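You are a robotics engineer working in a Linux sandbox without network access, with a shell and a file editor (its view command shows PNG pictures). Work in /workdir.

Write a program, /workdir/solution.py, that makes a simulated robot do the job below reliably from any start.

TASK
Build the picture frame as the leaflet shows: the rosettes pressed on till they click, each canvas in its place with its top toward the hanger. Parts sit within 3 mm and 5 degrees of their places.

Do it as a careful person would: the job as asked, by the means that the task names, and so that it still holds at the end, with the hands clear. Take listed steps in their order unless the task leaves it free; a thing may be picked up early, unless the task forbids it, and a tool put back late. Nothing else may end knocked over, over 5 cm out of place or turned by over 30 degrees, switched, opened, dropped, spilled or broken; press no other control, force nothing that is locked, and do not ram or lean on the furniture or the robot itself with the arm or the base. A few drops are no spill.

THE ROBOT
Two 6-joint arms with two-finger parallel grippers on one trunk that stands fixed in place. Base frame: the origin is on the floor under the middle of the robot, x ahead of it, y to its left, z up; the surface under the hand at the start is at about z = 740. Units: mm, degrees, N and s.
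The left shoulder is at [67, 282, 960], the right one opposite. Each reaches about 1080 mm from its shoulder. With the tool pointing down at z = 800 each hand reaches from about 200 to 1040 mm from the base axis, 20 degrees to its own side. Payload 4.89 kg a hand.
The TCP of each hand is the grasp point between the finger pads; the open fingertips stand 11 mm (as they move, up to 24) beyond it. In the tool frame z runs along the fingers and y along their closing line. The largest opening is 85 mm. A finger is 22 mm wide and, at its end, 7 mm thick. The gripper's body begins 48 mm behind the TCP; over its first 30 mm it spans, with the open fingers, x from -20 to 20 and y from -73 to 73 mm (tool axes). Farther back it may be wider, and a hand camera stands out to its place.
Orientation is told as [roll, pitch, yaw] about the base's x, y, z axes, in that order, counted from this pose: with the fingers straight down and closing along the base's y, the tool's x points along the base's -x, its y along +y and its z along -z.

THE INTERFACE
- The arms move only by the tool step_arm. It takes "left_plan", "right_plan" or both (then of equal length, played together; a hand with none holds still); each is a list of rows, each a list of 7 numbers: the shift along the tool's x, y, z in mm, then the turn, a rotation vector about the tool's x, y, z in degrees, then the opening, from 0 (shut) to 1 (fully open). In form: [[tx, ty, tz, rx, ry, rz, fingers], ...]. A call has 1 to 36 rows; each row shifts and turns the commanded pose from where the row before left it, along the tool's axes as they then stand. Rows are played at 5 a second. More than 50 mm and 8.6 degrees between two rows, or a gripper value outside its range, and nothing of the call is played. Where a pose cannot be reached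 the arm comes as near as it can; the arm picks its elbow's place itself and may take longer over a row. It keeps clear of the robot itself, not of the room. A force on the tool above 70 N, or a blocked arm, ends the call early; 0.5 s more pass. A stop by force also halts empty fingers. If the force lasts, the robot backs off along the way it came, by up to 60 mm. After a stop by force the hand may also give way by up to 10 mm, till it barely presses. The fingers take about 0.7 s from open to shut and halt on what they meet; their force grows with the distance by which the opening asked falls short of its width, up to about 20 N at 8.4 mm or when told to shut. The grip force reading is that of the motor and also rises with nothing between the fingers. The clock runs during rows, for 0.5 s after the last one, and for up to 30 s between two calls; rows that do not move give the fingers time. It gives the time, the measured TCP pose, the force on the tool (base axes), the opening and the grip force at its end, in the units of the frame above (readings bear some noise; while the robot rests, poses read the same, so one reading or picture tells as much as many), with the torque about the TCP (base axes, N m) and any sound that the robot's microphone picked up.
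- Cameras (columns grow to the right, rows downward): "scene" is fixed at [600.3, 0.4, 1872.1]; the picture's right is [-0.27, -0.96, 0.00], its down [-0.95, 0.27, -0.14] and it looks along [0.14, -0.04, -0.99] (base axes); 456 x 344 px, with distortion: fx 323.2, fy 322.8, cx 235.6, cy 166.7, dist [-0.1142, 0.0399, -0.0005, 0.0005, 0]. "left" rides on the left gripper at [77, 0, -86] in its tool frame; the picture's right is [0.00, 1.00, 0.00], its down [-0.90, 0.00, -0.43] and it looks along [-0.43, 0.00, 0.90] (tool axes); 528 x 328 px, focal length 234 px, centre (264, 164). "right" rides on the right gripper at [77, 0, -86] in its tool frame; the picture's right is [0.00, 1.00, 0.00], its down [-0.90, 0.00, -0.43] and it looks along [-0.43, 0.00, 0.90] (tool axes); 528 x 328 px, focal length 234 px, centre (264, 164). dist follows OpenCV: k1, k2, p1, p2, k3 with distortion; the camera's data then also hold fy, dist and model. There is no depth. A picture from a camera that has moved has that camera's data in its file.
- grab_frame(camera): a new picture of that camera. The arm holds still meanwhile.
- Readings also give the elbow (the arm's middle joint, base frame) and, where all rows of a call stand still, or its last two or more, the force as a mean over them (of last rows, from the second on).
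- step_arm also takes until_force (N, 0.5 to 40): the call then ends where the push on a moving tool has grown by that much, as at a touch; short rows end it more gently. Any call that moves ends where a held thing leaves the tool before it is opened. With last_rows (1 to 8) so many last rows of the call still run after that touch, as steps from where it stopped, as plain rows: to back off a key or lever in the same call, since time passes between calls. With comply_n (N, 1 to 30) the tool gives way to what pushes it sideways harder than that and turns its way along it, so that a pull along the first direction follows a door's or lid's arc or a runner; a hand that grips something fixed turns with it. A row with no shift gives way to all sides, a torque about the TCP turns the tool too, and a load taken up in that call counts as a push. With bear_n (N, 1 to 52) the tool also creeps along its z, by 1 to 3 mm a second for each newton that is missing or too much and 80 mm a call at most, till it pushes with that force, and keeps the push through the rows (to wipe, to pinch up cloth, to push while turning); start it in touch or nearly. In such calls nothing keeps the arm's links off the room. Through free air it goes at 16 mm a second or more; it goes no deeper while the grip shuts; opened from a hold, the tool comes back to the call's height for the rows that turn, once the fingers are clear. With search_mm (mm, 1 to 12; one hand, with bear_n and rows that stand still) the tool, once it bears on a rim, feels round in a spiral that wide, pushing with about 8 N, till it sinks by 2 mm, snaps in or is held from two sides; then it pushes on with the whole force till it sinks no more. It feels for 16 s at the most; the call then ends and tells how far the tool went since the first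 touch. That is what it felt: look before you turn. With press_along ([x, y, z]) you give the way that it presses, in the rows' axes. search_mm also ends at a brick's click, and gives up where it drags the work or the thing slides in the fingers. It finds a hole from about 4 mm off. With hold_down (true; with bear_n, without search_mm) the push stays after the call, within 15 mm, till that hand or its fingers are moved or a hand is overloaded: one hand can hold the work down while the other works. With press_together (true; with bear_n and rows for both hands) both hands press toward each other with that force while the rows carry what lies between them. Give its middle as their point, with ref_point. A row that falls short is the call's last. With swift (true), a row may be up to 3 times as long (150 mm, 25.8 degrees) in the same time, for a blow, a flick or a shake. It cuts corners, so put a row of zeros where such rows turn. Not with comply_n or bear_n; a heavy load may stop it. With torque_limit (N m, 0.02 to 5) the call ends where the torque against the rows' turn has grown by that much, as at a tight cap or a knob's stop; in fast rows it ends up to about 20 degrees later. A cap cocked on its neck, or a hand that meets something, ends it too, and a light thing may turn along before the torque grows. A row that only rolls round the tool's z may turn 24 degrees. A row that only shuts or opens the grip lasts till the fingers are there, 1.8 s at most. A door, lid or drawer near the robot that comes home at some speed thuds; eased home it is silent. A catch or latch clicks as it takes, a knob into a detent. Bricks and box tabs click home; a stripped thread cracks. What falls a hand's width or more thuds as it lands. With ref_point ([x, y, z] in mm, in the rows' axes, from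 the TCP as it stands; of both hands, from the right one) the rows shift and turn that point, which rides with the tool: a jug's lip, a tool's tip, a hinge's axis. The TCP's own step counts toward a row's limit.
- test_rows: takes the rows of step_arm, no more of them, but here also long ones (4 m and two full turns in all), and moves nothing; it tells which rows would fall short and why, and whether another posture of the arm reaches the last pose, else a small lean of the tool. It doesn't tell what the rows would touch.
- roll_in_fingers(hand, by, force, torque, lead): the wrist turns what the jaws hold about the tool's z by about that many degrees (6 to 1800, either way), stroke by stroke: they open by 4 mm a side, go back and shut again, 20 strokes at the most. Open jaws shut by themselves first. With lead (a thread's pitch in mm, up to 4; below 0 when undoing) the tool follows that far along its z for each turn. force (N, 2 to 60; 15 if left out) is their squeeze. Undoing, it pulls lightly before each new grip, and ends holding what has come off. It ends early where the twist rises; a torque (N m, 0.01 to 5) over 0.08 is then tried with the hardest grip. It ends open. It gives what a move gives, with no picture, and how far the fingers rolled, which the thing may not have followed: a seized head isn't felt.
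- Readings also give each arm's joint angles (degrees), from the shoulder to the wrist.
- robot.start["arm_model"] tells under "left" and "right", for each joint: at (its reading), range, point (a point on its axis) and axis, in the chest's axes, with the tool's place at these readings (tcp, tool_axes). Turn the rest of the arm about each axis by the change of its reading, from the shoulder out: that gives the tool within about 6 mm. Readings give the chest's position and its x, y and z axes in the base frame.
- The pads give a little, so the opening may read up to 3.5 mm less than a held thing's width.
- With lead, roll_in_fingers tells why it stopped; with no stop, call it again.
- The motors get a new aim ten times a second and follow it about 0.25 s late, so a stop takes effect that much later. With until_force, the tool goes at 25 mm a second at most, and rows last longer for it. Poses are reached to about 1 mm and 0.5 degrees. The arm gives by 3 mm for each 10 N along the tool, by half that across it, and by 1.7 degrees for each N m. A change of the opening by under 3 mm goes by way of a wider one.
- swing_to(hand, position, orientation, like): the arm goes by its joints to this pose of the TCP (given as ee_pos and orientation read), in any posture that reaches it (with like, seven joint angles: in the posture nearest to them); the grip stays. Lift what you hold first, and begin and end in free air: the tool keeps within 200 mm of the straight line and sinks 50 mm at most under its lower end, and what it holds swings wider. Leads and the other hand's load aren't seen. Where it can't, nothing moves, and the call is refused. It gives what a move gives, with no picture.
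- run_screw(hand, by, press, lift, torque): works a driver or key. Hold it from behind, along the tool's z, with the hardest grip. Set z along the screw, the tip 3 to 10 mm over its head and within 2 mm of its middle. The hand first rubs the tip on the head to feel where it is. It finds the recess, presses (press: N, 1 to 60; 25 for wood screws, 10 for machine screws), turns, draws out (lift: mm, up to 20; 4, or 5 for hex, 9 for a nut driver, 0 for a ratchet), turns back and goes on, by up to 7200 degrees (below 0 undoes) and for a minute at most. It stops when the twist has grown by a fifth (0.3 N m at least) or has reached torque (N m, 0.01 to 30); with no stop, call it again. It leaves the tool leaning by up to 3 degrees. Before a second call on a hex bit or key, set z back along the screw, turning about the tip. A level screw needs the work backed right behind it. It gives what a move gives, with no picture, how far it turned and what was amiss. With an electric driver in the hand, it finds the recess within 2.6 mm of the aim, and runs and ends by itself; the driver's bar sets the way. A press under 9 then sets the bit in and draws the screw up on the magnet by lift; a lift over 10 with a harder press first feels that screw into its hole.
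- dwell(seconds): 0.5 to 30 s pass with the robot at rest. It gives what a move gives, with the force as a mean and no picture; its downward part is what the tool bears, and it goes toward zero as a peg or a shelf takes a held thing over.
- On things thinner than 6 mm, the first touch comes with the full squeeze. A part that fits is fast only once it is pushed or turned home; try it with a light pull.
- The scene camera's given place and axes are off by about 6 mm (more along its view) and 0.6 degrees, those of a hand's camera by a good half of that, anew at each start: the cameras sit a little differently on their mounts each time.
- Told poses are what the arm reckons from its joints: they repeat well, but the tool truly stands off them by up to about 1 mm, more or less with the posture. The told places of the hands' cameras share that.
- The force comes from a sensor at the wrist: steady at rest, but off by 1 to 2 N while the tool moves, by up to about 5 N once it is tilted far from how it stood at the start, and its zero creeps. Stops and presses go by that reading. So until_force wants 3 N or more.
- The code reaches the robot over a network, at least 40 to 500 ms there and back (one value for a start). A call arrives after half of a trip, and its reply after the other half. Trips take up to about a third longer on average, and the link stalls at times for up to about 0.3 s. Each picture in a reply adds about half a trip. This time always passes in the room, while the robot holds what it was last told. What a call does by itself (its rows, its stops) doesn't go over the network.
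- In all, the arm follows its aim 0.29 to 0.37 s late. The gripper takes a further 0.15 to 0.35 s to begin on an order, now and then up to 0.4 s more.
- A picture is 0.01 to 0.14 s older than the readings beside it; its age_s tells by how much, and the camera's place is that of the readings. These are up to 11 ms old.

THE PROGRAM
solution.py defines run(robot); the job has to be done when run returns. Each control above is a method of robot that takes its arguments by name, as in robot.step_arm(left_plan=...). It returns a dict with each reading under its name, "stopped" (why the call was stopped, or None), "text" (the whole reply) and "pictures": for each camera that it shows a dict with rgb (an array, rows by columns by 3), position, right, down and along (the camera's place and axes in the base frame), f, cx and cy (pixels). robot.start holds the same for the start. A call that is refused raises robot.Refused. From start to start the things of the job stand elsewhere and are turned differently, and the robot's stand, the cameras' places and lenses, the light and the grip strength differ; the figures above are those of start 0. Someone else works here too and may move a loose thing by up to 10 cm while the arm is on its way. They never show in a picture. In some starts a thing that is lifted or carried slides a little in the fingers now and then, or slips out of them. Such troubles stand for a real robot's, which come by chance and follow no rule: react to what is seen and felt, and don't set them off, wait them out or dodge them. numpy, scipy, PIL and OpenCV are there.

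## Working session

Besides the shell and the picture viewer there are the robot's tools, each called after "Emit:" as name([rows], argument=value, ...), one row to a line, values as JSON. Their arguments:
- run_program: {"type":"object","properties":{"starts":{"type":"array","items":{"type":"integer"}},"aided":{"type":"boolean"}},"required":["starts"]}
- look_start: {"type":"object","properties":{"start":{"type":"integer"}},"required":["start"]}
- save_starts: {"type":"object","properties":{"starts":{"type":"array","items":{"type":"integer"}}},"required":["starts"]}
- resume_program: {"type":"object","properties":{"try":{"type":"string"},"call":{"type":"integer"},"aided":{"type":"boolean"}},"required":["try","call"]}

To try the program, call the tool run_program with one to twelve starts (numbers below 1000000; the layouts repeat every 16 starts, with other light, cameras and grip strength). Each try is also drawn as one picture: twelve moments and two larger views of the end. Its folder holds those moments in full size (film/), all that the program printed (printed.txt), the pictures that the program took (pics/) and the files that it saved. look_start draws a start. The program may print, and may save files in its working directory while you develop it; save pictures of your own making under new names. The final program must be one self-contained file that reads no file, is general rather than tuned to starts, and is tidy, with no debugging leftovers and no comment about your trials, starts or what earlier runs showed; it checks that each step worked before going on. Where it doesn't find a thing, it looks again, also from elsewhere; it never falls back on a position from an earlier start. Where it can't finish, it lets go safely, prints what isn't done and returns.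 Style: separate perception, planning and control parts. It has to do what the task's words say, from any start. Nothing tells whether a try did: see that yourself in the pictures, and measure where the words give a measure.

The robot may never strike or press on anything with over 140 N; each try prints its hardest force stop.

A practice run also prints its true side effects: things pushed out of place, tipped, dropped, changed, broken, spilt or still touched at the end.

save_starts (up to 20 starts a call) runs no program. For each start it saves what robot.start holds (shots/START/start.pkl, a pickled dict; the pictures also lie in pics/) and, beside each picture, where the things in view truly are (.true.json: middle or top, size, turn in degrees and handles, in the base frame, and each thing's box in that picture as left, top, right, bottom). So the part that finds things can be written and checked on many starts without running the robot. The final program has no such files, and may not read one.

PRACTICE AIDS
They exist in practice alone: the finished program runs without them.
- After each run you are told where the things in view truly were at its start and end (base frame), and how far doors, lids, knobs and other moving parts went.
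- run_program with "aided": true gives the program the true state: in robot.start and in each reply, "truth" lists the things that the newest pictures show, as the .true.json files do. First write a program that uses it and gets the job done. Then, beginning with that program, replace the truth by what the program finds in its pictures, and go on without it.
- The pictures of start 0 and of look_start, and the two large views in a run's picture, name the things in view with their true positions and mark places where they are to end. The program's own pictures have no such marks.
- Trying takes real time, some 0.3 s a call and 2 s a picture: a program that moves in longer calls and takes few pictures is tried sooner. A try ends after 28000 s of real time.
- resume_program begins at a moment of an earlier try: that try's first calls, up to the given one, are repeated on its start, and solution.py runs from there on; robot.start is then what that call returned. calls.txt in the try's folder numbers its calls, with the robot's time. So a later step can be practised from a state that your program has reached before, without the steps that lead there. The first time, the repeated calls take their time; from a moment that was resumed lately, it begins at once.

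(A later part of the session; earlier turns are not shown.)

```bash
cd /workdir; cat src/a_geometry.py src/b_kit.py
```

```text
"""Builds the gallery picture frame of the leaflet with two arms and their hand cameras.

Sections: geometry, the kit, perception, planning, control, the job.
Units are mm, degrees and N. A pose is a 4 x 4 matrix in the base frame unless named otherwise.
"""
import itertools
from collections import Counter
from dataclasses import dataclass, replace
from functools import cache, cached_property, lru_cache

import cv2
import numpy as np
from scipy.optimize import least_squares, linear_sum_assignment
from scipy.spatial.transform import Rotation

# ======================================================================================
# Geometry
# ======================================================================================

UP = np.array([0.0, 0.0, 1.0])
TOOL_DOWN = np.diag([-1.0, 1.0, -1.0])


def turn(axis, degrees):
    """Rotation about the axis 'x', 'y' or 'z'."""
    c, s = np.cos(np.radians(degrees)), np.sin(np.radians(degrees))
    i, j = {"x": (1, 2), "y": (2, 0), "z": (0, 1)}[axis]
    rotation = np.eye(3)
    rotation[i, i], rotation[i, j], rotation[j, i], rotation[j, j] = c, -s, s, c
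    return rotation


def pose(position=(0, 0, 0), rotation=None):
    result = np.eye(4)
    result[:3, 3] = position
    if rotation is not None:
        result[:3, :3] = rotation
    return result


def level(x, y, z, yaw=0.0):
    """Pose of something that lies level."""
    return pose((x, y, z), turn("z", yaw))


def raised(place, height):
    return pose((0, 0, height)) @ place


def inverse(place):
    return pose(-place[:3, :3].T @ place[:3, 3], place[:3, :3].T)


def apply(place, points):
    return np.asarray(points, float) @ place[:3, :3].T + place[:3, 3]


def twist(vector):
    """Pose from a shift and a rotation vector."""
    return pose(vector[:3], cv2.Rodrigues(np.radians(np.asarray(vector[3:6], float)))[0])


def twists(vectors):
    """The same for many vectors."""
    result = np.tile(np.eye(4), (len(vectors), 1, 1))
    result[:, :3, 3], result[:, :3, :3] = vectors[:, :3], Rotation.from_rotvec(vectors[:, 3:], degrees=True).as_matrix()
    return result


def untwist(place):
    return np.r_[place[:3, 3], Rotation.from_matrix(place[:3, :3]).as_rotvec(degrees=True)]


def yaw_of(place):
    return np.degrees(np.arctan2(place[1, 0], place[0, 0]))


def tilt_of(place):
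    return np.degrees(np.arccos(np.clip(place[2, 2], -1, 1)))


def wrap(angle, period=360.0):
    return (angle + period / 2) % period - period / 2


def distance(first, second):
    """Level distance between two poses."""
    return float(np.hypot(*(first[:2, 3] - second[:2, 3])))


def angle_between(first, second):
    return float(np.linalg.norm(untwist(inverse(first) @ second)[3:]))


def corners_of(boxes):
    return np.array([corner for low, high in boxes for corner in itertools.product(*zip(low, high))])


def first_hits(origins, ways, boxes, margin=0.0):
    """For each ray, after how many times its way it meets the first of the boxes; infinite if never."""
    ways = np.where(abs(ways) < 1e-9, 1e-9, ways)[:, None]
    first = (boxes[:, 0] - margin - origins[..., None, :]) / ways
    second = (boxes[:, 1] + margin - origins[..., None, :]) / ways
    enter, leave = np.minimum(first, second).max(2), np.maximum(first, second).min(2)
    return np.where(leave > np.maximum(enter, 0), enter, np.inf).min(1)


def rays_blocked(eye, points, boxes, margin):
    """For each point, whether one of the boxes lies between it and the eye."""
    return first_hits(points, eye - points, boxes, margin) < 1


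class Shape:
    """A rigid body as boxes (for occlusion and clearance), as points along its edges and as patches of colour."""

    def __init__(self, spacing=2.5):
        self.spacing = spacing
        self.samples = []
        self.solids = []
        self.patches = []       # from above: (colour, x, y, half length, half width or None if round)
        self.picture = None     # on its top, with pixels of 2.5 mm

    def edge(self, start, end, normal, other_normal, crease=True, warm_side=0):
        """An edge between two faces. A crease also shows when both of them face the camera.

        warm_side is 1 if, seen from outside, the colour to its left is the warmer, -1 if the colder, else 0.
        """
        start, end = np.array(start, float), np.array(end, float)
        length = np.linalg.norm(end - start)
        count = max(1, round(length / self.spacing))
        for share in (np.arange(count) + 0.5) / count:
            self.samples.append(np.r_[start + share * (end - start), (end - start) / length,
                                      normal, other_normal, crease, warm_side])

    def marking(self, points, warm_side=0):
        """A line on a level face."""
        for start, end in zip(points[:-1], points[1:]):
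            self.edge(start, end, UP, UP, warm_side=warm_side)

    def prism(self, profile, near, far, crease=True):
        """An anticlockwise (x, z) profile drawn out along y."""
        profile = np.array(profile, float)
        run = np.roll(profile, -1, 0) - profile
        normals = np.c_[run[:, 1], np.zeros(len(run)), -run[:, 0]] / np.hypot(*run.T)[:, None]
        for (x, z), (dx, dz), normal, before in zip(profile, run, normals, np.roll(normals, 1, 0)):
            self.edge((x, near, z), (x, far, z), before, normal, crease)
            self.edge((x, near, z), (x + dx, near, z + dz), normal, (0, -1, 0), crease)
            self.edge((x, far, z), (x + dx, far, z + dz), normal, (0, 1, 0), crease)

    def block(self, low, high, crease=True):
        profile = [(low[0], low[2]), (high[0], low[2]), (high[0], high[2]), (low[0], high[2])]
        self.prism(profile, low[1], high[1], crease)
        self.solids.append((low, high))

    def lathe(self, centre, profile, facets, lobes=0.0, creases=()):
        """A (radius, z) profile swept round an upright axis, with eight lobes of that relative height."""
        angle = np.arange(facets) * 2 * np.pi / facets
        swell = 1 + lobes * (1 - np.cos(8 * angle)) / 2
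        rings = np.array([np.c_[centre[0] + r * swell * np.cos(angle), centre[1] + r * swell * np.sin(angle),
                                np.full(facets, z)] for r, z in profile])
        sides = np.cross(np.roll(rings, -1, 1)[:-1] - rings[:-1], rings[1:] - rings[:-1])
        sides /= np.linalg.norm(sides, axis=2, keepdims=True)
        faces = np.concatenate([np.tile(-UP, (1, facets, 1)), sides, np.tile(UP, (1, facets, 1))])
        for j, i in itertools.product(range(len(profile)), range(facets)):
            self.edge(rings[j, i], rings[j, (i + 1) % facets], faces[j, i], faces[j + 1, i], j in creases)
            if j + 1 < len(profile):
                self.edge(rings[j, i], rings[j + 1, i], faces[j + 1, i - 1], faces[j + 1, i], False)

    @cached_property
    def edges(self):
        """Points, tangents, the normals of the two faces, the crease flags and the warm sides."""
        table = np.array(self.samples)
        return table[:, 0:3], table[:, 3:6], table[:, 6:9], table[:, 9:12], table[:, 12] > 0, table[:, 13]

    @cached_property
    def boxes(self):
        return np.array(self.solids, float)

    @cached_property
    def corners(self):
        return corners_of([(self.boxes[:, 0].min(0), self.boxes[:, 1].max(0))])


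# ======================================================================================
# The kit: its parts and where the leaflet puts them
# ======================================================================================
# A part's own frame lies in the middle of its underside, x along its length. The y axis of
# the board points to the hanger, and that of a canvas to the top of its picture.

TABLE_Z = 740.0
BOARD_TOP, PAD_TOP, PEG_TOP = 7.55, 10.3, 29.0
PEG_X, PEG_Y = 127.55, 67.7
CELL_X, CELL_Y = 79.7, 29.85
RAIL_HALF_WIDTH, RAIL_HEIGHT = 11.55, 13.7
DIVIDER_HALF_WIDTH, DIVIDER_HEIGHT, NOTCH_HALF_WIDTH = 4.0, 12.65, 4.55
CANVAS_HEIGHT = 17.4
HANGER = (0.0, 97.0, 4.0)
PEGS = list(itertools.product((-PEG_X, PEG_X), (-PEG_Y, PEG_Y)))
CELLS = list(itertools.product((-CELL_X, 0.0, CELL_X), (-CELL_Y, CELL_Y)))

GREEN, WOOD, PAD, BROWN = (135, 170, 130), (187, 171, 109), (53, 56, 44), (105, 72, 39)
GOLD, WHITE, HOLE = (155, 124, 28), (194, 196, 164), (35, 22, 12)

#MOTIFS#


def motif_picture(name):
    """The picture on a canvas as an array whose rows run along its y axis."""
    palette, *rows = MOTIFS[name].split()
    colours = np.frombuffer(bytes.fromhex(palette), np.uint8).reshape(-1, 3)
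    digits = np.array([int(digit, 16) for digit in "".join(rows)])
    return colours[digits.reshape(20, 28)[::-1]].astype(np.float32)


@dataclass(eq=False)
class Kind:
    """What is known about one sort of part."""
    name: str
    shape: Shape
    size: tuple             # length, width, height
    symmetry: float = 180   # the smallest turn that leaves it the same
    grips: tuple = ()       # where to hold it: (shift along x, yaw of the tool, width between the pads)
    tip_height: float = 4.5  # of the fingertips over its underside
    landmarks: tuple = ()   # points that fix it lengthwise; the hand's camera must see one of them
    motif: str = None
    entry_height: float = RAIL_HEIGHT  # over its seat, from where it may touch pegs or walls
    release_height: float = 0.0  # over its seat, where the fingers have no room to take it all the way
    mounted: tuple = ()     # (shape, pose) of what has been fitted to it


def make_board():
    shape = Shape(3.0)
    shape.block((-139.12, -79.3, 0), (139.12, 79.3, BOARD_TOP))
    for x, y in CELLS:
        shape.block((x - 35, y - 25, BOARD_TOP), (x + 35, y + 25, PAD_TOP), crease=False)
    for x, y in PEGS:
        shape.lathe((x, y), [(3, BOARD_TOP), (3, PEG_TOP - 2), (1.8, PEG_TOP)], 12)
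        shape.solids.append(((x - 2.1, y - 2.1, BOARD_TOP), (x + 2.1, y + 2.1, PEG_TOP)))
    shape.patches = [(WOOD, 0, 0, 139.12, 79.3)] + [(PAD, x, y, 35, 25) for x, y in CELLS]
    return Kind("board", shape, (278.3, 158.6, BOARD_TOP))


def make_rail(name, hole, lap_below, shifts):
    end, body = hole + 12.0, hole - 12.55
    w, h, lap = RAIL_HALF_WIDTH, RAIL_HEIGHT, 6.5 if lap_below else 7.4
    shape = Shape()
    if lap_below:
        right = [(end, 0), (end, lap), (body, lap), (body, h)]
    else:
        right = [(body, 0), (body, lap), (end, lap), (end, h)]
    shape.prism(right + [(-x, z) for x, z in reversed(right)], -w, w)
    shape.solids = [((-body, -w, 0), (body, w, h)),
                    ((-end, -w, 0 if lap_below else lap), (end, w, lap if lap_below else h))]
    face = lap if lap_below else h
    angle = np.linspace(0, 2 * np.pi, 17)
    shape.patches = [(BROWN, 0, 0, end, w)]
    for side in (-1, 1):
        shape.marking(np.c_[side * hole + 3.6 * np.cos(angle), 3.6 * np.sin(angle), np.full(17, face)])
        for border in (-1, 1):
            y = side * 8.03 + border * 0.88
            shape.marking([(-body, y, h + 0.3), (body, y, h + 0.3)], warm_side=-border)
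        shape.patches += [(GOLD, 0, side * 8, body, 1.0), (HOLE, side * hole, 0, 3.5, None)]
    grips = tuple((x, yaw, 2 * w) for x in shifts for yaw in (0, 180))
    return Kind(name, shape, (2 * end, 2 * w, h), grips=grips, landmarks=((-hole, 0, face), (hole, 0, face)),
                entry_height=PEG_TOP - BOARD_TOP - (0 if lap_below else lap))


def make_divider(name, end, notches, open_above, shifts):
    w, h, n = DIVIDER_HALF_WIDTH, DIVIDER_HEIGHT, NOTCH_HALF_WIDTH
    rim = h if open_above else 0
    floor = 5.8 if open_above else h - 5.8
    cut = [point for x in notches for point in ((x - n, rim), (x - n, floor), (x + n, floor), (x + n, rim))]
    shape = Shape(2.0)
    if open_above:
        shape.prism([(-end, 0), (end, 0), (end, h)] + cut[::-1] + [(-end, h)], -w, w)
    else:
        shape.prism([(-end, 0)] + cut + [(end, 0), (end, h), (-end, h)], -w, w)
    stops = [-end] + [x + side * n for x in notches for side in (-1, 1)] + [end]
    shape.solids = [((a, -w, 0), (b, w, h)) for a, b in zip(stops[::2], stops[1::2])]
    shape.solids.append(((-end, -w, 0 if open_above else floor), (end, w, floor if open_above else h)))
    marks = [-end, end] + (list(notches) if open_above else [])
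    shape.patches = [(WHITE, 0, 0, end, w + 1)]
    grips = tuple((x, yaw, 2 * w) for x in shifts for yaw in (0, 180))
    return Kind(name, shape, (2 * end, 2 * w, h), grips=grips, landmarks=tuple((x, 0, h) for x in marks))


def make_rosette():
    shape = Shape()
    shape.lathe((0, 0), [(10.5, 0), (10.5, 8.6), (8.3, 11.0)], 32, lobes=0.098, creases=(1,))
    shape.solids = [((-10, -4, 0), (10, 4, 8.5)), ((-4, -10, 0), (4, 10, 8.5)),
                    ((-7.2, -7.2, 0), (7.2, 7.2, 8.5)), ((-3, -3, 0), (3, 3, 13.4))]
    shape.patches = [(GOLD, 0, 0, 12, None)]
    return Kind("rosette", shape, (22.8, 22.8, 8.6), symmetry=45,
                grips=tuple((0, yaw, 22.3) for yaw in range(0, 360, 45)), tip_height=2.2,
                entry_height=PEG_TOP - BOARD_TOP - RAIL_HEIGHT)


def make_canvas(motif):
    shape = Shape(2.0)
    shape.block((-35, -25, 0), (35, 25, CANVAS_HEIGHT))
    shape.patches, shape.picture = [(WHITE, 0, 0, 36, 26)], motif_picture(motif)
    grips = tuple((0, yaw, 70.0 if yaw % 180 else 50.0) for yaw in range(0, 360, 90))
    return Kind(motif + " canvas", shape, (70, 50, CANVAS_HEIGHT), symmetry=360, grips=grips, tip_height=9.0,
                motif=motif, entry_height=BOARD_TOP + RAIL_HEIGHT - PAD_TOP, release_height=3.2)


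BOARD = make_board()
LONG_RAIL = make_rail("long rail", PEG_X, True, (0, -25, 25, -40, 40, -50, 50, -60, 60, -75, 75, -95, 95))
SHORT_RAIL = make_rail("short rail", PEG_Y, False, (0, -20, 20, -40, 40))
ROSETTE = make_rosette()
LONG_DIVIDER = make_divider("long divider", 114.85, (-CELL_X / 2, CELL_X / 2), True, (0, -20, 20, -65, 65, -95, 95))
SHORT_DIVIDER = make_divider("short divider", 54.9, (0,), False, (0, -21, 21, -28, 28, -40, 40))
CANVASES = {motif: make_canvas(motif) for motif in MOTIFS}


@dataclass(eq=False)
class Slot:
    """A place on the board, in the board's frame, and the kind of part that belongs there."""
    kind: Kind
    seat: np.ndarray
    label: str


def canvas_slots(motifs, y):
    return [Slot(CANVASES[motif], level(x, y, PAD_TOP), motif + " canvas")
            for motif, x in zip(motifs, (-CELL_X, 0, CELL_X))]


SIDES, ENDS = {-1: "left", 1: "right"}, {-1: "bottom", 1: "top"}
STEPS = [
    [Slot(LONG_RAIL, level(0, s * PEG_Y, BOARD_TOP), f"{ENDS[s]} rail") for s in ENDS],
    [Slot(SHORT_RAIL, level(s * PEG_X, 0, BOARD_TOP, 90), f"{SIDES[s]} rail") for s in SIDES],
    [Slot(ROSETTE, level(s * PEG_X, e * PEG_Y, BOARD_TOP + RAIL_HEIGHT), f"{ENDS[e]} {SIDES[s]} rosette")
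     for s in SIDES for e in ENDS],
    [Slot(LONG_DIVIDER, level(0, 0, BOARD_TOP), "long divider")],
    [Slot(SHORT_DIVIDER, level(s * CELL_X / 2, 0, BOARD_TOP, 90), f"{SIDES[s]} short divider") for s in SIDES],
    canvas_slots(("hill", "palm", "sunflower"), CELL_Y) + canvas_slots(("harbour", "cat", "poppy"), -CELL_Y),
]
SLOTS = [slot for step in STEPS for slot in step]


@dataclass(eq=False)
class Part:
    """One loose thing, where it was last seen."""
    kind: Kind
    place: np.ndarray
    score: float = 1.0

    @property
    def is_stray(self):
        """Whether it does not simply lie on the table."""
        return self.place[2, 3] > TABLE_Z + 1 or tilt_of(self.place) > 1


# --------------------------------------------------------------------------------------
# The hand
# --------------------------------------------------------------------------------------

MAX_OPENING = 85.0
FINGER_HALF_WIDTH, FINGER_THICKNESS = 11.0, 7.0
CAMERA_MOUNT = pose((76.8, 0, -85.75), turn("y", -25.486) @ turn("z", 90))


def finger_length(gap):
    """How far the fingertips stand beyond the TCP."""
    return float(np.interp(gap, [0, 26, 42, 56, 71, 85], [24.1, 24.0, 22.5, 20.1, 16.4, 11.4]))


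def hand_boxes(gap):
    """The gripper's body and fingers in the tool frame."""
    tip, inner = finger_length(gap), gap / 2
    finger = [((-FINGER_HALF_WIDTH, inner, tip - 40), (FINGER_HALF_WIDTH, inner + FINGER_THICKNESS, tip)),
              ((-8, inner, tip - 40), (8, inner + 13, tip - 15)),
              ((-14, inner, tip - 58), (14, inner + 28, tip - 38)),
              ((-20, inner, -90), (20, inner + 40, tip - 53))]
    mirrored = [((low[0], -high[1], low[2]), (high[0], -low[1], high[2])) for low, high in finger]
    return np.array([((-20, -45, -130), (20, 45, -59))] + finger + mirrored, float)
```

```bash
cd /workdir; sed -n 1,380p src/c_perception.py
```

```text
# ======================================================================================
# Perception
# ======================================================================================

GAMMA = 2.2
EDGE_TOLERANCE = 0.6    # by how many mm an edge may lie off and still count
WARMTH = np.array([1, 1, -1], np.float32)


@dataclass
class Camera:
    """What has been learnt about one hand camera."""
    mount: np.ndarray               # its pose in the tool frame
    table_colour: np.ndarray = None


def sample(image, pixels, interpolation=cv2.INTER_LINEAR):
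    return cv2.remap(image, np.asarray(pixels, np.float32), None, interpolation, borderMode=cv2.BORDER_REPLICATE)


def recent_property(method):
    """A property that is remembered for the last few objects only, to spare memory."""
    return property(lru_cache(maxsize=4)(method))


class View:
    """A picture of a hand camera with the state of that hand."""
    DIRECTIONS = 12

    def __init__(self, picture, camera, tool_position, gap):
        axes = Rotation.from_matrix(np.c_[picture["right"], picture["down"], picture["along"]]).as_matrix()
        self.tool = pose(tool_position, axes @ CAMERA_MOUNT[:3, :3].T)
        self.camera, self.gap = camera, gap
        self.rgb = picture["rgb"]
        self.focal = picture["f"]
        self.centre = np.array([picture["cx"], picture["cy"]]) - 0.5
        self.size = np.array(self.rgb.shape[1::-1])

    @property
    def eye(self):
        return self.tool @ self.camera.mount

    @recent_property
    def smooth(self):
        return cv2.GaussianBlur(self.rgb.astype(np.float32), (0, 0), 0.7)

    @cached_property
    def exposure(self):
        return np.clip(np.percentile(self.smooth[..., 1], 80) / 170, 0.5, 1.2)

    @recent_property
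    def light_gradients(self):
        """Gradients of the linear light, across and down. In these, blur does not shift an edge."""
        light = cv2.GaussianBlur((self.rgb.astype(np.float32) / 255) ** GAMMA, (0, 0), 0.7)
        return cv2.Scharr(light, -1, 1, 0) / 32, cv2.Scharr(light, -1, 0, 1) / 32

    @recent_property
    def gain(self):
        """Turns a step of linear light into one of grey levels, alike for dim and bright pictures."""
        grey = np.maximum(cv2.GaussianBlur(self.smooth, (0, 0), 2.0), 40) / 255
        return (255 / GAMMA / grey ** (GAMMA - 1) / self.exposure).astype(np.float32)

    @recent_property
    def edge_maps(self):
        """For each direction of an edge's normal, how much every pixel looks like such an edge.

        The value is negative where the colours grow colder in that direction.
        """
        across, down = (cv2.Scharr(self.smooth, -1, *order) / (32 * self.exposure) for order in ((1, 0), (0, 1)))
        xx, xy, yy = (across * across).sum(2), (across * down).sum(2), (down * down).sum(2)
        warmer_across, warmer_down = across @ WARMTH, down @ WARMTH
        maps = np.empty((self.DIRECTIONS, *xx.shape), np.float16)
        for index, angle in enumerate(np.arange(self.DIRECTIONS) * np.pi / self.DIRECTIONS):
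            c, s = np.float32(np.cos(angle)), np.float32(np.sin(angle))
            normal = np.sqrt(np.maximum(xx * c * c + 2 * xy * c * s + yy * s * s, 0))
            along = np.sqrt(np.maximum(xx + yy - normal ** 2, 0))
            strength = np.maximum(normal - along, 0)
            maps[index] = np.copysign(strength / (strength + 10), warmer_across * c + warmer_down * s)
        return maps

    def project(self, points, eye=None):
        local = apply(inverse(self.eye if eye is None else eye), points)
        return local[..., :2] / np.maximum(local[..., 2:], 1) * self.focal + self.centre

    def sees(self, points, occluders=(), border=5):
        """Which points lie in the picture, hidden neither by the hand nor by a (shape, pose) given."""
        pixels = self.project(points)
        seen = ((pixels > border) & (pixels < self.size - 1 - border)).all(1)
        screens = [(hand_boxes(self.gap + 2.2), self.tool, 1.5)] + [(s.boxes, place, 0.8) for s, place in occluders]
        for boxes, place, margin in screens:
            back, left = inverse(place), np.flatnonzero(seen)
            seen[left] = ~rays_blocked(apply(back, self.eye[:3, 3]), apply(back, points[left]), boxes, margin)
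        return seen

    def free_pixels(self):
        """A mask of the picture without its rim and without the hand."""
        free = np.zeros(self.size[::-1], np.uint8)
        free[2:-2, 2:-2] = 1
        for low, high in hand_boxes(self.gap):
            corners = apply(self.tool, corners_of([(low - 2, high + 2)]))
            corners = corners[apply(inverse(self.eye), corners)[:, 2] > 5]
            cv2.fillConvexPoly(free, cv2.convexHull(self.project(corners).astype(np.int32)), 0)
        return free

    def visible_edges(self, shape, place, occluders):
        """Points and tangents (base frame) and warm sides of the edges of a body that show in this picture."""
        points, tangents, normals, other_normals, creases, warm_sides = shape.edges
        eye = apply(inverse(place), self.eye[:3, 3])
        front, other_front = ((n * (eye - points)).sum(1) > 0 for n in (normals, other_normals))
        index = np.flatnonzero((front != other_front) | (front & creases))
        index = index[~rays_blocked(eye, points[index], shape.boxes, -0.15)]
        index = index[self.sees(apply(place, points[index]), occluders)]
        return apply(place, points[index]), tangents[index] @ place[:3, :3].T, warm_sides[index]


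class Outline:
    """The edges that a group of bodies should show in one view, and where the picture has them."""

    def __init__(self, view, bodies, occluders=()):
        self.view = view
        found = [view.visible_edges(shape, place, [*occluders, *bodies[:i], *bodies[i + 1:]])
                 for i, (shape, place) in enumerate(bodies)]
        self.points, tangents, self.warm_sides = (np.concatenate(column) for column in zip(*found))
        self.pixels = view.project(self.points)
        along = view.project(self.points + 0.3 * tangents) - self.pixels
        self.along = along / (np.linalg.norm(along, axis=1, keepdims=True) + 1e-9)
        self.normals = self.along[:, ::-1] * (1, -1)
        self.scale = view.focal / apply(inverse(view.eye), self.points)[:, 2]

    def flow(self, frame):
        """How the points move in the picture for each of the six small motions in that frame."""
        steps = [frame @ twist(0.05 * unit) @ inverse(frame) for unit in np.eye(6)]
        return np.stack([(self.view.project(apply(step, self.points)) - self.pixels) / 0.05 for step in steps], 2)

    def jacobian(self, frame):
        return np.einsum("ki,kij->kj", self.normals, self.flow(frame))

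    def edgeness(self, index, shifts):
        """How much the picture looks like their edge at some of the points, after each of many shifts (px)."""
        pixels = self.pixels[index, :, None].astype(np.float32) + shifts
        u, v = (np.clip(np.rint(pixels[:, i]).astype(np.int32), 0, self.view.size[i] - 1) for i in (0, 1))
        angle = np.arctan2(self.normals[index, 1], self.normals[index, 0])
        half_turns, direction = np.divmod(np.rint(angle / np.pi * View.DIRECTIONS).astype(int), View.DIRECTIONS)
        found = self.view.edge_maps[direction[:, None], v, u].astype(np.float32)
        wrong_way = found * (self.warm_sides[index] * (-1.0) ** half_turns).astype(np.float32)[:, None] < 0
        return np.where(wrong_way, 0, abs(found))

    def measure(self, reach):
        """Offset (px) along the normal to the best edge within reach, and its strength."""
        offsets = np.arange(-reach - 1, reach + 1.01, 0.25)
        line = self.pixels[:, None] + offsets[:, None] * self.normals[:, None]
        slope = sum(sample(gradient, line + k * self.along[:, None], cv2.INTER_CUBIC) * weight[:, None, None]
                    for k in (-1, 0, 1) for gradient, weight in zip(self.view.light_gradients, self.normals.T)) / 3
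        size = np.linalg.norm(slope * sample(self.view.gain, self.pixels[:, None]), axis=2)
        peaks = np.zeros_like(size)
        peaks[:, 2:-2] = size[:, 2:-2] * ((size[:, 2:-2] >= size[:, 1:-3]) & (size[:, 2:-2] > size[:, 3:-1]))
        peaks[slope @ WARMTH * self.warm_sides[:, None] < 0] = 0
        rows = np.arange(len(size))
        best = (peaks * np.exp(-0.5 * (offsets / reach) ** 2)).argmax(1)
        strength = peaks[rows, best]
        best = np.clip(best, 2, len(offsets) - 3)
        before, peak, after = (size[rows, best + k] for k in (-2, 0, 2))
        fraction = np.clip((before - after) / (2 * (before - 2 * peak + after) - 1e-9), -0.5, 0.5)
        return offsets[best] + 0.5 * fraction, strength


@dataclass
class Fit:
    """A rigid correction of where some bodies were thought to be."""
    motion: np.ndarray
    support: float              # share of their edges that the pictures confirm, in the worst direction
    spread: np.ndarray = None   # standard errors in the frame of the fit


def shifted(bodies, motion):
    return [(shape, motion @ place) for shape, place in bodies]


def edge_weights(residuals, strength, noise):
    return np.clip((strength - 2) / 12, 0, 1) / (1 + (residuals / (2 * noise)) ** 2) / noise ** 2 / 3


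def search_motion(outlines, frame, ranges):
    """The motion within the ranges that lays the outlines best on the edges of their pictures."""
    free = np.flatnonzero(ranges)
    flows = [outline.flow(frame)[..., free] for outline in outlines]
    across = [np.einsum("ki,kij->kj", o.normals, flow) ** 2 for o, flow in zip(outlines, flows)]
    total = np.vstack(across).sum(0) + 1e-9
    speed = np.sqrt((np.vstack(across) ** 2).sum(0) / total)
    counts = np.maximum(np.asarray(ranges)[free] * speed / 1.3, 1)
    counts *= min(1.0, (12000 / np.prod(2 * counts + 1)) ** (1 / len(free)))
    axes = [np.linspace(-1, 1, 2 * max(1, round(count)) + 1) for count in counts]
    shares = np.array(list(itertools.product(*axes)), np.float32)
    grid = shares * np.asarray(ranges, np.float32)[free]
    score = -0.02 * len(free) * (shares ** 2).mean(1)
    stride = max(1, sum(len(o.points) for o in outlines) // 300)
    for outline, flow, squares in zip(outlines, flows, across):
        index = np.arange(0, len(flow), stride)
        for batch in np.array_split(index, len(index) // 30 + 1):
            found = outline.edgeness(batch, flow[batch].astype(np.float32) @ grid.T)
            score += stride * (squares[batch] / total).sum(1).astype(np.float32) @ found
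    best = np.zeros(6)
    best[free] = grid[score.argmax()]
    return best


def fit_bodies(views, bodies, frame, ranges, spreads, occluders=()):
    """Moves a rigid group of (shape, pose) onto the pictures' edges.

    ranges says how far to search, and spreads how far it is likely to be off, for the three shifts
    and the three turns in the given frame.
    """
    def trace(vector):
        motion = frame @ twist(vector) @ inverse(frame)
        outlines = [Outline(view, shifted(bodies, motion), occluders) for view in views]
        return motion, [outline for outline in outlines if len(outline.points) > 5]

    vector = np.zeros(6)
    motion, outlines = trace(vector)
    if outlines and np.any(ranges):
        vector = search_motion(outlines, frame, ranges)
    stiffness = np.diag(1 / np.square(spreads))
    for reach in (3.5, 2.5, 1.5, 1.5):
        motion, outlines = trace(vector)
        if not outlines:
            return Fit(np.eye(4), 0.0, np.asarray(spreads, float))
        jacobian = np.vstack([outline.jacobian(motion @ frame) for outline in outlines])
        offsets, strength = np.hstack([outline.measure(reach) for outline in outlines])
        step = np.zeros(6)
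        for _ in range(4):
            weights = edge_weights(offsets - jacobian @ step, strength, max(0.3, reach / 5))
            hessian = jacobian.T @ (jacobian * weights[:, None]) + stiffness
            step = np.linalg.solve(hessian, jacobian.T @ (weights * offsets) - stiffness @ vector)
        vector = untwist(twist(vector) @ twist(step))
    tolerance = np.maximum(0.9, EDGE_TOLERANCE * np.concatenate([outline.scale for outline in outlines]))
    confirmed = (abs(offsets - jacobian @ step) < tolerance) & (strength > 3.5)
    squares = jacobian[:, np.asarray(spreads) >= 1.5] ** 2
    support = min([confirmed.mean(), *(confirmed @ squares / (squares.sum(0) + 1e-9))])
    return Fit(frame @ twist(vector) @ inverse(frame), support, np.sqrt(np.diag(np.linalg.inv(hessian))))


def fit_lying(views, part, occluders=(), shift=6.0, swing=6.0):
    """Refines a loose part in the plane that it lies in. Returns its pose and the support for it."""
    swing = min(swing, np.degrees(1.5 * shift / (part.kind.size[0] / 2)))
    if part.kind is ROSETTE:
        swing = ROSETTE.symmetry / 2
    fit = fit_bodies(views, [(part.kind.shape, part.place)], part.place, (shift, shift, 0, 0, 0, swing),
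                     (10, 10, 0.6, 0.02, 0.02, 30), occluders)
    moved = inverse(part.place) @ fit.motion @ part.place
    return part.place @ level(*moved[:2, 3], 0, yaw_of(moved)), fit.support


def shows_length(kind, held, width):
    """Whether the hand's camera sees a landmark of a held part well enough to place it lengthwise."""
    if not kind.landmarks:
        return True
    points = apply(held, kind.landmarks)
    local, nudged = (apply(inverse(CAMERA_MOUNT), p) for p in (points, points + held[:3, 0]))
    rays, nudged_rays = local[:, :2] / local[:, 2:], nudged[:, :2] / nudged[:, 2:]
    return bool(((abs(rays) < (1.0, 0.62)).all(1) & (np.linalg.norm(nudged_rays - rays, axis=1) > 1 / 215)
                 & ~rays_blocked(CAMERA_MOUNT[:3, 3], points, hand_boxes(width), 1)).any())


def fit_held(view, kind, held, doubt, occluders=()):
    """Refines the pose of a part in the tool frame. It can only have slid and swung between the pads.

    With a doubt of zero it is taken to have kept its depth and pitch, which one picture shows least well.
    """
    place = view.tool @ held
    closing = view.tool[:3, 1]
    along = np.cross(closing, place[:3, 2])
    along /= np.linalg.norm(along)
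    pinch = apply(view.tool, (0, 0, finger_length(view.gap) - 4))
    frame = pose(pinch, np.c_[along, closing, np.cross(along, closing)])
    slide = max(doubt, 1) * shows_length(kind, held, view.gap)
    pitch = 0 if kind is ROSETTE else doubt * min(6.0, np.degrees(8 / kind.size[0]))
    ranges = (2.5 * slide, 0, 2.5 * doubt, 0, pitch, 0)
    spreads = (2 * slide + 0.02, 0.7, 0.12 + 1.5 * doubt, 0.3, 0.12 + pitch / 2, 5 if kind is ROSETTE else 0.7)
    fit = fit_bodies([view], [(kind.shape, place)], frame, ranges, spreads, occluders)
    return inverse(view.tool) @ fit.motion @ place, fit.support


def track_held(view, kind, held, keen, occluders=()):
    """The pose of a part in the fingers and its support. If not keen, only a plain slide is believed."""
    firm, firm_support = fit_held(view, kind, held, 0, occluders)
    if firm_support > 0.7 and (kind is ROSETTE or not keen):
        return firm, firm_support
    fits = []
    for doubt in (1, 2, 4):
        loose, support = fit_held(view, kind, held, doubt, occluders)
        fits.append((loose, support - 0.03 * (doubt - 1)))
        if support > 0.75:
            break
    loose, support = max(fits, key=lambda fit: fit[1])
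    slide = abs(apply(inverse(firm) @ loose, kind.shape.corners) - kind.shape.corners).max()
    if support > max(firm_support + 0.15, 0.5) or keen and slide > 2.5 and support > max(firm_support - 0.05, 0.5):
        return loose, support
    return firm, firm_support


def fit_frame(views, bodies, occluders=(), shift=4.0):
    """Refines the pose of the board, the first of the bodies, together with those that are on it."""
    board = bodies[0][1]
    frame = pose(np.r_[np.mean([view.tool[:2, 3] for view in views], 0), TABLE_Z])
    flat = level(*board[:2, 3], TABLE_Z, yaw_of(board))
    fit = fit_bodies(views, shifted(bodies, flat @ inverse(board)), frame, (shift, shift, 1.2, 0, 0, shift / 3),
                     (4, 4, 0.3, 0.03, 0.03, 2), occluders)
    return fit.motion @ flat, fit.support


def fit_fitted(views, kind, place, occluders, play=2.0):
    """Refines a part that lies flat in its slot, within so many mm of a pose."""
    swing = ROSETTE.symmetry / 2 if kind is ROSETTE else np.degrees(1.5 * play / kind.size[0])
    ranges = np.array((play, play, 0, 0, 0, swing)) * (play > 1)
    fit = fit_bodies(views, [(kind.shape, place)], place, ranges, (play, play, 0.02, 0.01, 0.01, swing), occluders)
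    return fit.motion @ place, fit.support


def calibrate(views, board):
    """Finds how a camera sits on its hand from its views of the board. Returns the board's pose or None."""
    camera = views[0].camera
    sightings = []
    for view in views:
        frame = pose(board[:3, 3], view.eye[:3, :3])
        seen = board
        for ranges in ((12, 12, 12, 0, 0, 0), (3, 3, 3, 0, 0, 2)):
            fit = fit_bodies([view], [(BOARD.shape, seen)], frame, ranges, (20, 20, 20, 1, 1, 3))
            seen = fit.motion @ seen
        if fit.support > 0.45:
            sightings.append((view, seen))
    if len(sightings) < 4:
        return None
    relative = [inverse(view.eye) @ seen for view, seen in sightings]

    def misfit(vector):
        mount, place = CAMERA_MOUNT @ twist(vector[:6]), board @ twist(vector[6:])
        errors = [untwist(inverse(place) @ view.tool @ mount @ seen) / (0.2, 0.2, 0.3, 0.12, 0.12, 0.05)
                  for (view, _), seen in zip(sightings, relative)]
        upright = [(place[2, 3] - TABLE_Z) / 0.5, *np.degrees(place[:2, 2]) / 0.05]
        return np.r_[np.ravel(errors), upright, vector[:6] / (4, 4, 4, 0.5, 0.5, 0.5)]

    solution = least_squares(misfit, np.zeros(12), loss="soft_l1")
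    if np.sqrt(np.mean(np.minimum(solution.fun ** 2, 100))) > 2.5:
        return None
    camera.mount = CAMERA_MOUNT @ twist(solution.x[:6])
    place = board @ twist(solution.x[6:])
    return level(*place[:3, 3], yaw_of(place))


# --------------------------------------------------------------------------------------
# Finding things by their colours
# --------------------------------------------------------------------------------------

def tints(colours, table_colour):
    """Brightness, redness and blueness against the table: alike in any light and camera."""
    ratio = np.log((np.asarray(colours, np.float32) + 12) / (np.asarray(table_colour, np.float32) + 12))
    mix = np.array([[0.2, 1.5, 0], [0.3, -1.5, -0.7], [0.1, 0, 0.7]], np.float32)
    return ratio @ mix


def paint(colours, shape, x, y):
    """Paints in the colours that a shape shows from above at points of its own frame."""
    for colour, centre_x, centre_y, half_x, half_y in shape.patches:
        dx, dy = abs(x - centre_x), abs(y - centre_y)
        colours[np.hypot(dx, dy) <= half_x if half_y is None else (dx <= half_x) & (dy <= half_y)] = colour
    if shape.picture is not None:
        inside = (abs(x) < 34.9) & (abs(y) < 24.9)
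        colours[inside] = sample(shape.picture, np.dstack([x + 33.75, y + 23.75]) / 2.5)[inside]


def look_from_above(kind, x, y):
    """The colours that a part on the table shows at a grid of points of its own frame."""
    colours = np.full((*x.shape, 3), GREEN, np.float32)
    for shape, place in ((kind.shape, pose()), *kind.mounted):
        local = apply(inverse(place), np.dstack([x, y, np.zeros_like(x)]))
        paint(colours, shape, local[..., 0], local[..., 1])
    return colours


def likeness(first, second):
```

```bash
cd /workdir; sed -n 380,720p src/c_perception.py
```

```text
def likeness(first, second):
    first, second = (a.reshape(-1, 3) - a.reshape(-1, 3).mean(0) for a in (first, second))
    return float((first * second).sum() / (np.linalg.norm(first) * np.linalg.norm(second) + 1e-9))


def motif_match(view, kind, place, occluders=()):
    """How well a canvas' face shows its picture, and the same for what tells its top from its bottom."""
    x, y = np.meshgrid(np.arange(-31.25, 32, 2.5), np.arange(-21.25, 22, 2.5))
    points = apply(place, np.dstack([x, y, np.full_like(x, CANVAS_HEIGHT)]))
    visible = view.sees(points.reshape(-1, 3), occluders, border=1).reshape(x.shape)
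    paired = visible & visible[::-1, ::-1]
    if paired.mean() < 0.3:
        return 0.0, 0.0
    blurred = cv2.GaussianBlur(view.smooth, (0, 0), 1.0)
    seen = tints(sample(blurred, view.project(points)), view.camera.table_colour)
    known = tints(look_from_above(kind, x, y), GREEN)
    even = known + known[::-1, ::-1]
    calm = 1 / (1 + sum(slope ** 2 for slope in np.gradient(even, axis=(0, 1))).sum(2, keepdims=True) / 0.1)
    lopsided = [(calm * (picture - picture[::-1, ::-1]))[paired] for picture in (seen, known)]
    return likeness(seen[visible], known[visible]), likeness(*lopsided)


def hanger_side(views, board):
    """Above zero if the brass ring lies on the board's +y side, below if on the other."""
    angle = np.radians(np.arange(20, 161, 10))
    evidence = []
    for side in (1, -1):
        peaks = []
        for view in views:
            ring = np.stack([np.c_[r * np.cos(angle), side * (HANGER[1] - 10 + r * np.sin(angle)),
                                   np.full(len(angle), HANGER[2])] for r in np.arange(7, 18)])
            points = apply(board, ring)
            if view.sees(points.reshape(-1, 3)).all():
                colours = tints(sample(view.smooth, view.project(points)), view.camera.table_colour)
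                peaks.append(np.median(np.ptp(colours[..., 1] - colours[..., 2], axis=0)))
        evidence.append(np.median(peaks) if peaks else 0.0)
    return evidence[0] - evidence[1]


def look_template(kind, yaw, step):
    """A zero-mean picture of a part with a rim of table, and the area that it covers."""
    half = np.array(kind.size[:2]) / 2 + (3 if kind.motif else 10)
    extent = np.ceil(abs(turn("z", yaw)[:2, :2]) @ half / step)
    x, y = np.meshgrid(*(np.arange(-2 * n, 2 * n + 1) * step / 2 for n in extent))
    x, y = np.moveaxis(np.dstack([x, y]) @ turn("z", yaw)[:2, :2], 2, 0)
    picture = tints(cv2.GaussianBlur(look_from_above(kind, x, y), (0, 0), 1.3)[::2, ::2], GREEN)
    area = ((abs(x) <= half[0]) & (abs(y) <= half[1]))[::2, ::2]
    return (picture - picture[area].mean(0)) * area[..., None], area.astype(np.float32)


def match_look(image, step, kind, yaws):
    """For each pixel of a map of tints, the best likeness to a part that lies there, and its yaw."""
    stack = np.dstack([image, (image ** 2).sum(2)])
    best, best_yaw = np.zeros(image.shape[:2], np.float32), np.zeros(image.shape[:2])
    for yaw in yaws:
        template, area = look_template(kind, yaw, step)
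        match = sum(cv2.filter2D(image[..., c], -1, template[..., c]) for c in range(3))
        sums = cv2.filter2D(stack, -1, area)
        energy = np.maximum(sums[..., 3] - (sums[..., :3] ** 2).sum(2) / area.sum(), 1e-6)
        own = (template ** 2).sum()
        score = match / np.sqrt(own * np.maximum(energy, 0.3 * own)) * np.minimum(1, 4 * own / energy)
        best_yaw[score > best] = yaw
        best = np.maximum(best, score)
    return best, best_yaw


class TableMap:
    """Some views laid together into one picture of the table from above."""
    STEP = 2.0
    PLANE = TABLE_Z + 12

    def __init__(self, views, low=(560, -740), high=(1240, 740)):
        self.low = np.array(low, float)
        x, y = np.meshgrid(*(np.arange(a, b, self.STEP) for a, b in zip(low, high)))
        self.points = np.dstack([x, y, np.full_like(x, self.PLANE)])
        warped = [self._warp(view) for view in views]
        self._learn_table_colours(views, warped)
        total = sum(weight for _, weight in warped)
        self.seen = total > 0
        self.image = sum(tints(colours, view.camera.table_colour) * weight[..., None]
                         for view, (colours, weight) in zip(views, warped)) / (total[..., None] + 1e-30)
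        self.image = self.image.astype(np.float32)
        self.bare = self.seen & (abs(self.image[..., 1]) < 0.2) & (abs(self.image[..., 2]) < 0.2)

    @classmethod
    def around(cls, views, place):
        return cls(views, place[:2, 3] - 300, place[:2, 3] + 300)

    def _warp(self, view):
        pixels = view.project(self.points)
        inset = sample(cv2.distanceTransform(view.free_pixels(), cv2.DIST_L2, 3), pixels)
        span = np.linalg.norm(self.points - view.eye[:3, 3], axis=2)
        return sample(view.smooth, pixels), (np.minimum(inset / 12, 1) ** 3 * (300 / span) ** 16)

    def _learn_table_colours(self, views, warped):
        middle = (self.points[..., 0] > 660) & (self.points[..., 0] < 1060) & (abs(self.points[..., 1]) < 560)
        for camera in (view.camera for view in views):
            if camera.table_colour is None:
                colours = np.vstack([colours[(weight > 0) & middle]
                                     for view, (colours, weight) in zip(views, warped) if view.camera is camera])
                greenness = (colours[:, 1] + 1) / (colours[:, 0] + 1)
                camera.table_colour = np.median(colours[greenness >= np.percentile(greenness, 35)], axis=0)

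    def _disc(self, radius):
        size = 2 * round(radius / self.STEP) + 1
        return cv2.getStructuringElement(cv2.MORPH_ELLIPSE, (size, size))

    def _hull(self, mask):
        result = np.zeros(mask.shape, np.uint8)
        if mask.any():
            cv2.fillConvexPoly(result, cv2.convexHull(cv2.findNonZero(mask.astype(np.uint8))), 1)
        return result > 0

    @cached_property
    def _extent(self):
        bare = cv2.morphologyEx(self.bare.astype(np.uint8), cv2.MORPH_OPEN, self._disc(8))
        _, labels, stats, _ = cv2.connectedComponentsWithStats(bare)
        areas = np.r_[0, stats[1:, cv2.CC_STAT_AREA]]
        return self._hull(areas[labels] > 0.2 * areas.max())

    @cached_property
    def leaflet(self):
        """What the leaflet at the back of the table stands on or hides."""
        paper = (self.image[..., 1] > 0.22) & (self.image[..., 0] > -0.05) & (self.image[..., 2] > 0)
        paper &= self._extent & (self.points[..., 0] > BACK_LIMIT)
        return self._hull(cv2.morphologyEx(paper.astype(np.uint8), cv2.MORPH_OPEN, self._disc(12)))

    @cached_property
    def top(self):
        """Where the table top is."""
        return self._extent & ~self.leaflet

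    def lookup(self, mask, points):
        """The values of a mask of this map at points on the table; False outside it."""
        column, row = np.moveaxis(np.rint((points[..., :2] - self.low) / self.STEP).astype(int), -1, 0)
        inside = (row >= 0) & (row < mask.shape[0]) & (column >= 0) & (column < mask.shape[1])
        return inside & mask[np.clip(row, 0, mask.shape[0] - 1), np.clip(column, 0, mask.shape[1] - 1)]

    @cached_property
    def _coarse(self):
        return cv2.pyrDown(self.image)

    def find(self, kind, allowed, count):
        """Up to count best matches of a kind whose middles lie in the allowed mask."""
        swing = np.clip(np.degrees(20 / kind.size[0]), 4, 15)
        yaws = [0.0] if kind is ROSETTE else np.arange(0, kind.symmetry, swing)
        score, best_yaw = match_look(self._coarse, 2 * self.STEP, kind, yaws)
        score[~allowed[::2, ::2]] = 0
        found = []
        while len(found) < count and score.max() > 0.4:
            row, column = np.unravel_index(score.argmax(), score.shape)
            yaws = best_yaw[row, column] + swing * np.linspace(-2 / 3, 2 / 3, 5)
            found.append(self._refine(kind, 2 * row, 2 * column, yaws))
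            score[self.covered_by(found[-1], 8)[::2, ::2]] = 0
            score[row, column] = 0
        return found

    def _refine(self, kind, row, column, yaws):
        half = round((np.hypot(*kind.size[:2]) / 2 + 24) / self.STEP)
        window = np.pad(self.image, ((half, half), (half, half), (0, 0)))
        window = window[row:row + 2 * half + 1, column:column + 2 * half + 1]
        middle = slice(half - 3, half + 4)
        score, best_yaw = (grid[middle, middle] for grid in match_look(window, self.STEP, kind, yaws))
        best = np.unravel_index(score.argmax(), score.shape)
        x, y = self.low + self.STEP * np.array([column + best[1] - 3, row + best[0] - 3])
        return Part(kind, level(x, y, TABLE_Z, best_yaw[best]), float(score[best]))

    def covered_by(self, part, margin):
        local = apply(inverse(part.place), self.points)
        return (abs(local[..., :2]) < np.array(part.kind.size[:2]) / 2 + margin).all(2)


def detect(table_map, views, wanted, allowed, least_support=0.0):
    """Looks for so many parts of each kind in the allowed mask of a map. Large things are looked for first."""
    found = []
    for kind in sorted(wanted, key=lambda kind: -kind.size[0] * kind.size[1]):
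        candidates = []
        for part in table_map.find(kind, allowed, wanted[kind] + 2):
            near = sorted(views, key=lambda view: -view.sees(apply(part.place, kind.shape.corners)).sum()
                          + distance(view.eye, part.place) / 1000)[:2]
            place, support = fit_lying(near, part, shift=8)
            if kind.motif:
                place = upright_canvas(near[0], kind, place)
            if support >= least_support:
                candidates.append(Part(kind, place, (2 * part.score + support) / 3))
        for part in sorted(candidates, key=lambda part: -part.score)[:wanted[kind]]:
            if part.score > 0.5:
                found.append(part)
                allowed = allowed & ~table_map.covered_by(part, 3)
    return found


def upright_canvas(view, kind, place):
    """The pose of a canvas, turned half round if its picture shows the other way up."""
    return place @ level(0, 0, 0, 180) if motif_match(view, kind, place)[1] < 0 else place




# --------------------------------------------------------------------------------------
# Finding a part in any pose, also on top of others
# --------------------------------------------------------------------------------------

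def colour_misfit(seen, expected):
    """From 0 for like tints to 1 for quite unlike ones. Light and shade count for less."""
    squares = (seen - expected) ** 2 @ np.array([0.4, 1, 1], np.float32)
    return squares / (squares + 0.09)


@cache
def probes_of(kind):
    """Points of a part that show a known tint from every side, and those tints."""
    length, width, height = kind.size
    if kind.motif:
        x, y = np.meshgrid(np.linspace(-31, 31, 10), np.linspace(-21, 21, 7))
        blurred = cv2.GaussianBlur(kind.shape.picture, (0, 0), 0.8)
        colours = sample(blurred, np.dstack([x + 33.75, y + 23.75]) / 2.5).reshape(-1, 3)
        return np.c_[x.ravel(), y.ravel(), np.full(x.size, height)], tints(colours, GREEN)
    axes = [np.linspace(-half + 1.5, half - 1.5, count)
            for half, count in ((length / 2, 5 if kind is ROSETTE else 14), (width / 2, 5 if kind is ROSETTE else 3))]
    points = np.array(list(itertools.product(*axes, (1.5, height - 1.5))))
    boxes = kind.shape.boxes
    points = points[((points[:, None] > boxes[:, 0]) & (points[:, None] < boxes[:, 1])).all(2).any(1)]
    return points, tints([kind.shape.patches[0][0]] * len(points), GREEN)


class Surprise:
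    """One view at half its size, set against what the table with some known bodies should look like."""

    def __init__(self, view, bodies):
        self.view = view
        self.free = view.free_pixels()[::2, ::2]
        self.seen = tints(cv2.pyrDown(view.smooth), view.camera.table_colour)
        expected, self.depth = self._render(bodies)
        self.misfit = colour_misfit(self.seen, tints(cv2.GaussianBlur(expected, (0, 0), 0.6), GREEN))

    def _render(self, bodies):
        view, size = self.view, self.free.shape
        pixels = 2 * np.indices(size)[::-1].reshape(2, -1).T
        rays = np.c_[(pixels - view.centre) / view.focal, np.ones(len(pixels))]
        colours, depth = np.full((*size, 3), GREEN, np.float32), np.full(size, np.inf)
        for shape, place in bodies:
            eye = inverse(place) @ view.eye
            ways = rays @ eye[:3, :3].T
            aimed = np.isfinite(first_hits(eye[:3, 3], ways, shape.corners[None, [0, -1]]))
            hits = np.full(len(rays), np.inf)
            hits[aimed] = first_hits(eye[:3, 3], ways[aimed], shape.boxes)
            nearest = hits.reshape(size) < depth
            depth[nearest] = hits.reshape(size)[nearest]
            points = 0.999 * (eye[:3, 3] + np.minimum(hits, 1e4)[:, None] * ways).reshape(*size, 3)
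            paint(colours, shape, np.where(nearest, points[..., 0], 1e4), points[..., 1])
        return colours, depth

    def locate(self, points):
        """The pixels of points, and whether the points would show there."""
        local = apply(inverse(self.view.eye), points)
        pixels = np.rint((local[..., :2] / np.maximum(local[..., 2:], 1) * self.view.focal + self.view.centre) / 2)
        index = tuple(np.clip(pixels[..., 1 - i], 0, self.free.shape[i] - 1).astype(int) for i in (0, 1))
        return index, (self.free[index] > 0) & (local[..., 2] < self.depth[index] + 2)

    def gains(self, points, colours):
        """How much better these tints at these points explain the picture, and which of the points show."""
        index, shown = self.locate(points)
        return (self.misfit[index] - colour_misfit(self.seen[index], colours)) * shown, shown


def presence(surprises, kind, place):
    """From -1 to 1: whether the colours speak for a part at that pose. It is 0 if too little of it would show."""
    points, colours = probes_of(kind)
    gains, shown = np.hstack([surprise.gains(apply(place, points), colours) for surprise in surprises])
    return gains.sum() / shown.sum() if shown.sum() >= len(points) / 5 else 0.0


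def colour_scores(surprises, kind, places):
    """For many poses, how much a part in each of them would explain of the pictures."""
    probes, colours = probes_of(kind)
    scores = []
    for batch in np.array_split(places, len(places) // 1000 + 1):
        points = np.einsum("nij,kj->nki", batch[:, :3, :3], probes) + batch[:, None, :3, 3]
        sunk = np.maximum(TABLE_Z - points[..., 2].min(1), 0)
        scores.append(np.mean([surprise.gains(points, colours)[0].mean(1) for surprise in surprises], 0) - 0.02 * sunk)
    return np.concatenate(scores)


def likely_poses(surprises, kind, middles, count):
    """The level poses, with their middles at some of the given points, for which the colours speak most."""
    odd, shown = 0, 0
    for surprise in surprises:
        index, visible = surprise.locate(middles)
        odd, shown = odd + surprise.misfit[index] * visible, shown + visible
    oddness = odd / np.maximum(shown, 2)
    middles = middles[np.argsort(-oddness)[:min(3000, max(1, (oddness > 0.3).sum()))]]
    yaws = np.arange(0, kind.symmetry, 45 if kind is ROSETTE else np.clip(np.degrees(24 / kind.size[0]), 5, 18))
    places = twists(np.array([(x, y, z - kind.size[2] / 2, 0, 0, yaw) for x, y, z in middles for yaw in yaws]))
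    scores = colour_scores(surprises, kind, places)
    for _ in range(count):
        best = places[scores.argmax()]
        yield best
        scores[(abs(apply(inverse(best), places[:, :3, 3])[:, :2]) < np.array(kind.size[:2]) / 2 + 5).all(1)] = -1


def climb(surprises, kind, place):
    """Moves a pose to where the colours speak most for it, by trying ever closer clouds of poses round it."""
    random = np.random.default_rng(0)
    swing = 0 if kind is ROSETTE else np.clip(np.degrees(20 / kind.size[0]), 5, 12)
    spread = np.array([max(4, kind.size[0] / 20), 4, 5, swing if kind.motif else 0, swing, swing])
    for _ in range(12):
        steps = random.normal(size=(400, 6)) * spread
        best = steps[np.argsort(-colour_scores(surprises, kind, place @ twists(steps)))[:40]]
        place, spread = place @ twist(best.mean(0)), 1.2 * best.std(0)
    return place


def fit_stray(views, kind, place, occluders):
    """Refines a part in all directions. Returns its pose and the support for it."""
    middle = pose((0, 0, kind.size[2] / 2))
    swing, roll = (np.degrees(4 / size) for size in kind.size[:2])
    for ranges in ((5, 2.5, 3, 0, 0, ROSETTE.symmetry / 2 if kind is ROSETTE else 0), (0, 1, 1.5, roll, swing, swing),
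                   (2, 1, 1, 0, 0, 0)):
        fit = fit_bodies(views, [(kind.shape, place)], place @ middle, ranges, (3, 3, 3, 3, 3, 5), occluders)
        place = fit.motion @ place
    return place, fit.support


def find_stray(views, kind, bodies, middles):
    """Looks for a part that the known bodies do not account for, with its middle near one of some points."""
    surprises = [Surprise(view, bodies) for view in views]
    place = max((climb(surprises, kind, place) for place in likely_poses(surprises, kind, middles, 3)),
                key=lambda place: colour_scores(surprises, kind, place[None])[0])
    if presence(surprises, kind, place) < 0.05:
        return None
    middle = pose((0, 0, kind.size[2] / 2))
    fits = []
    for roll in (0, 90, -90, 180) if kind.landmarks else (0,):
        rolled, support = fit_stray(views, kind, place @ middle @ pose(rotation=turn("x", roll)) @ inverse(middle), bodies)
        fits.append(Part(kind, rolled, support + 0.1 * (roll == 0)))
    part = max(fits, key=lambda part: part.score)
    if abs(apply(part.place, kind.shape.corners[::2])[:, 2] - TABLE_Z).max() < 3 + 2 * (kind is ROSETTE):
        part.place = level(*part.place[:2, 3], TABLE_Z, yaw_of(part.place))
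    return part if part.score > 0.35 else None
```

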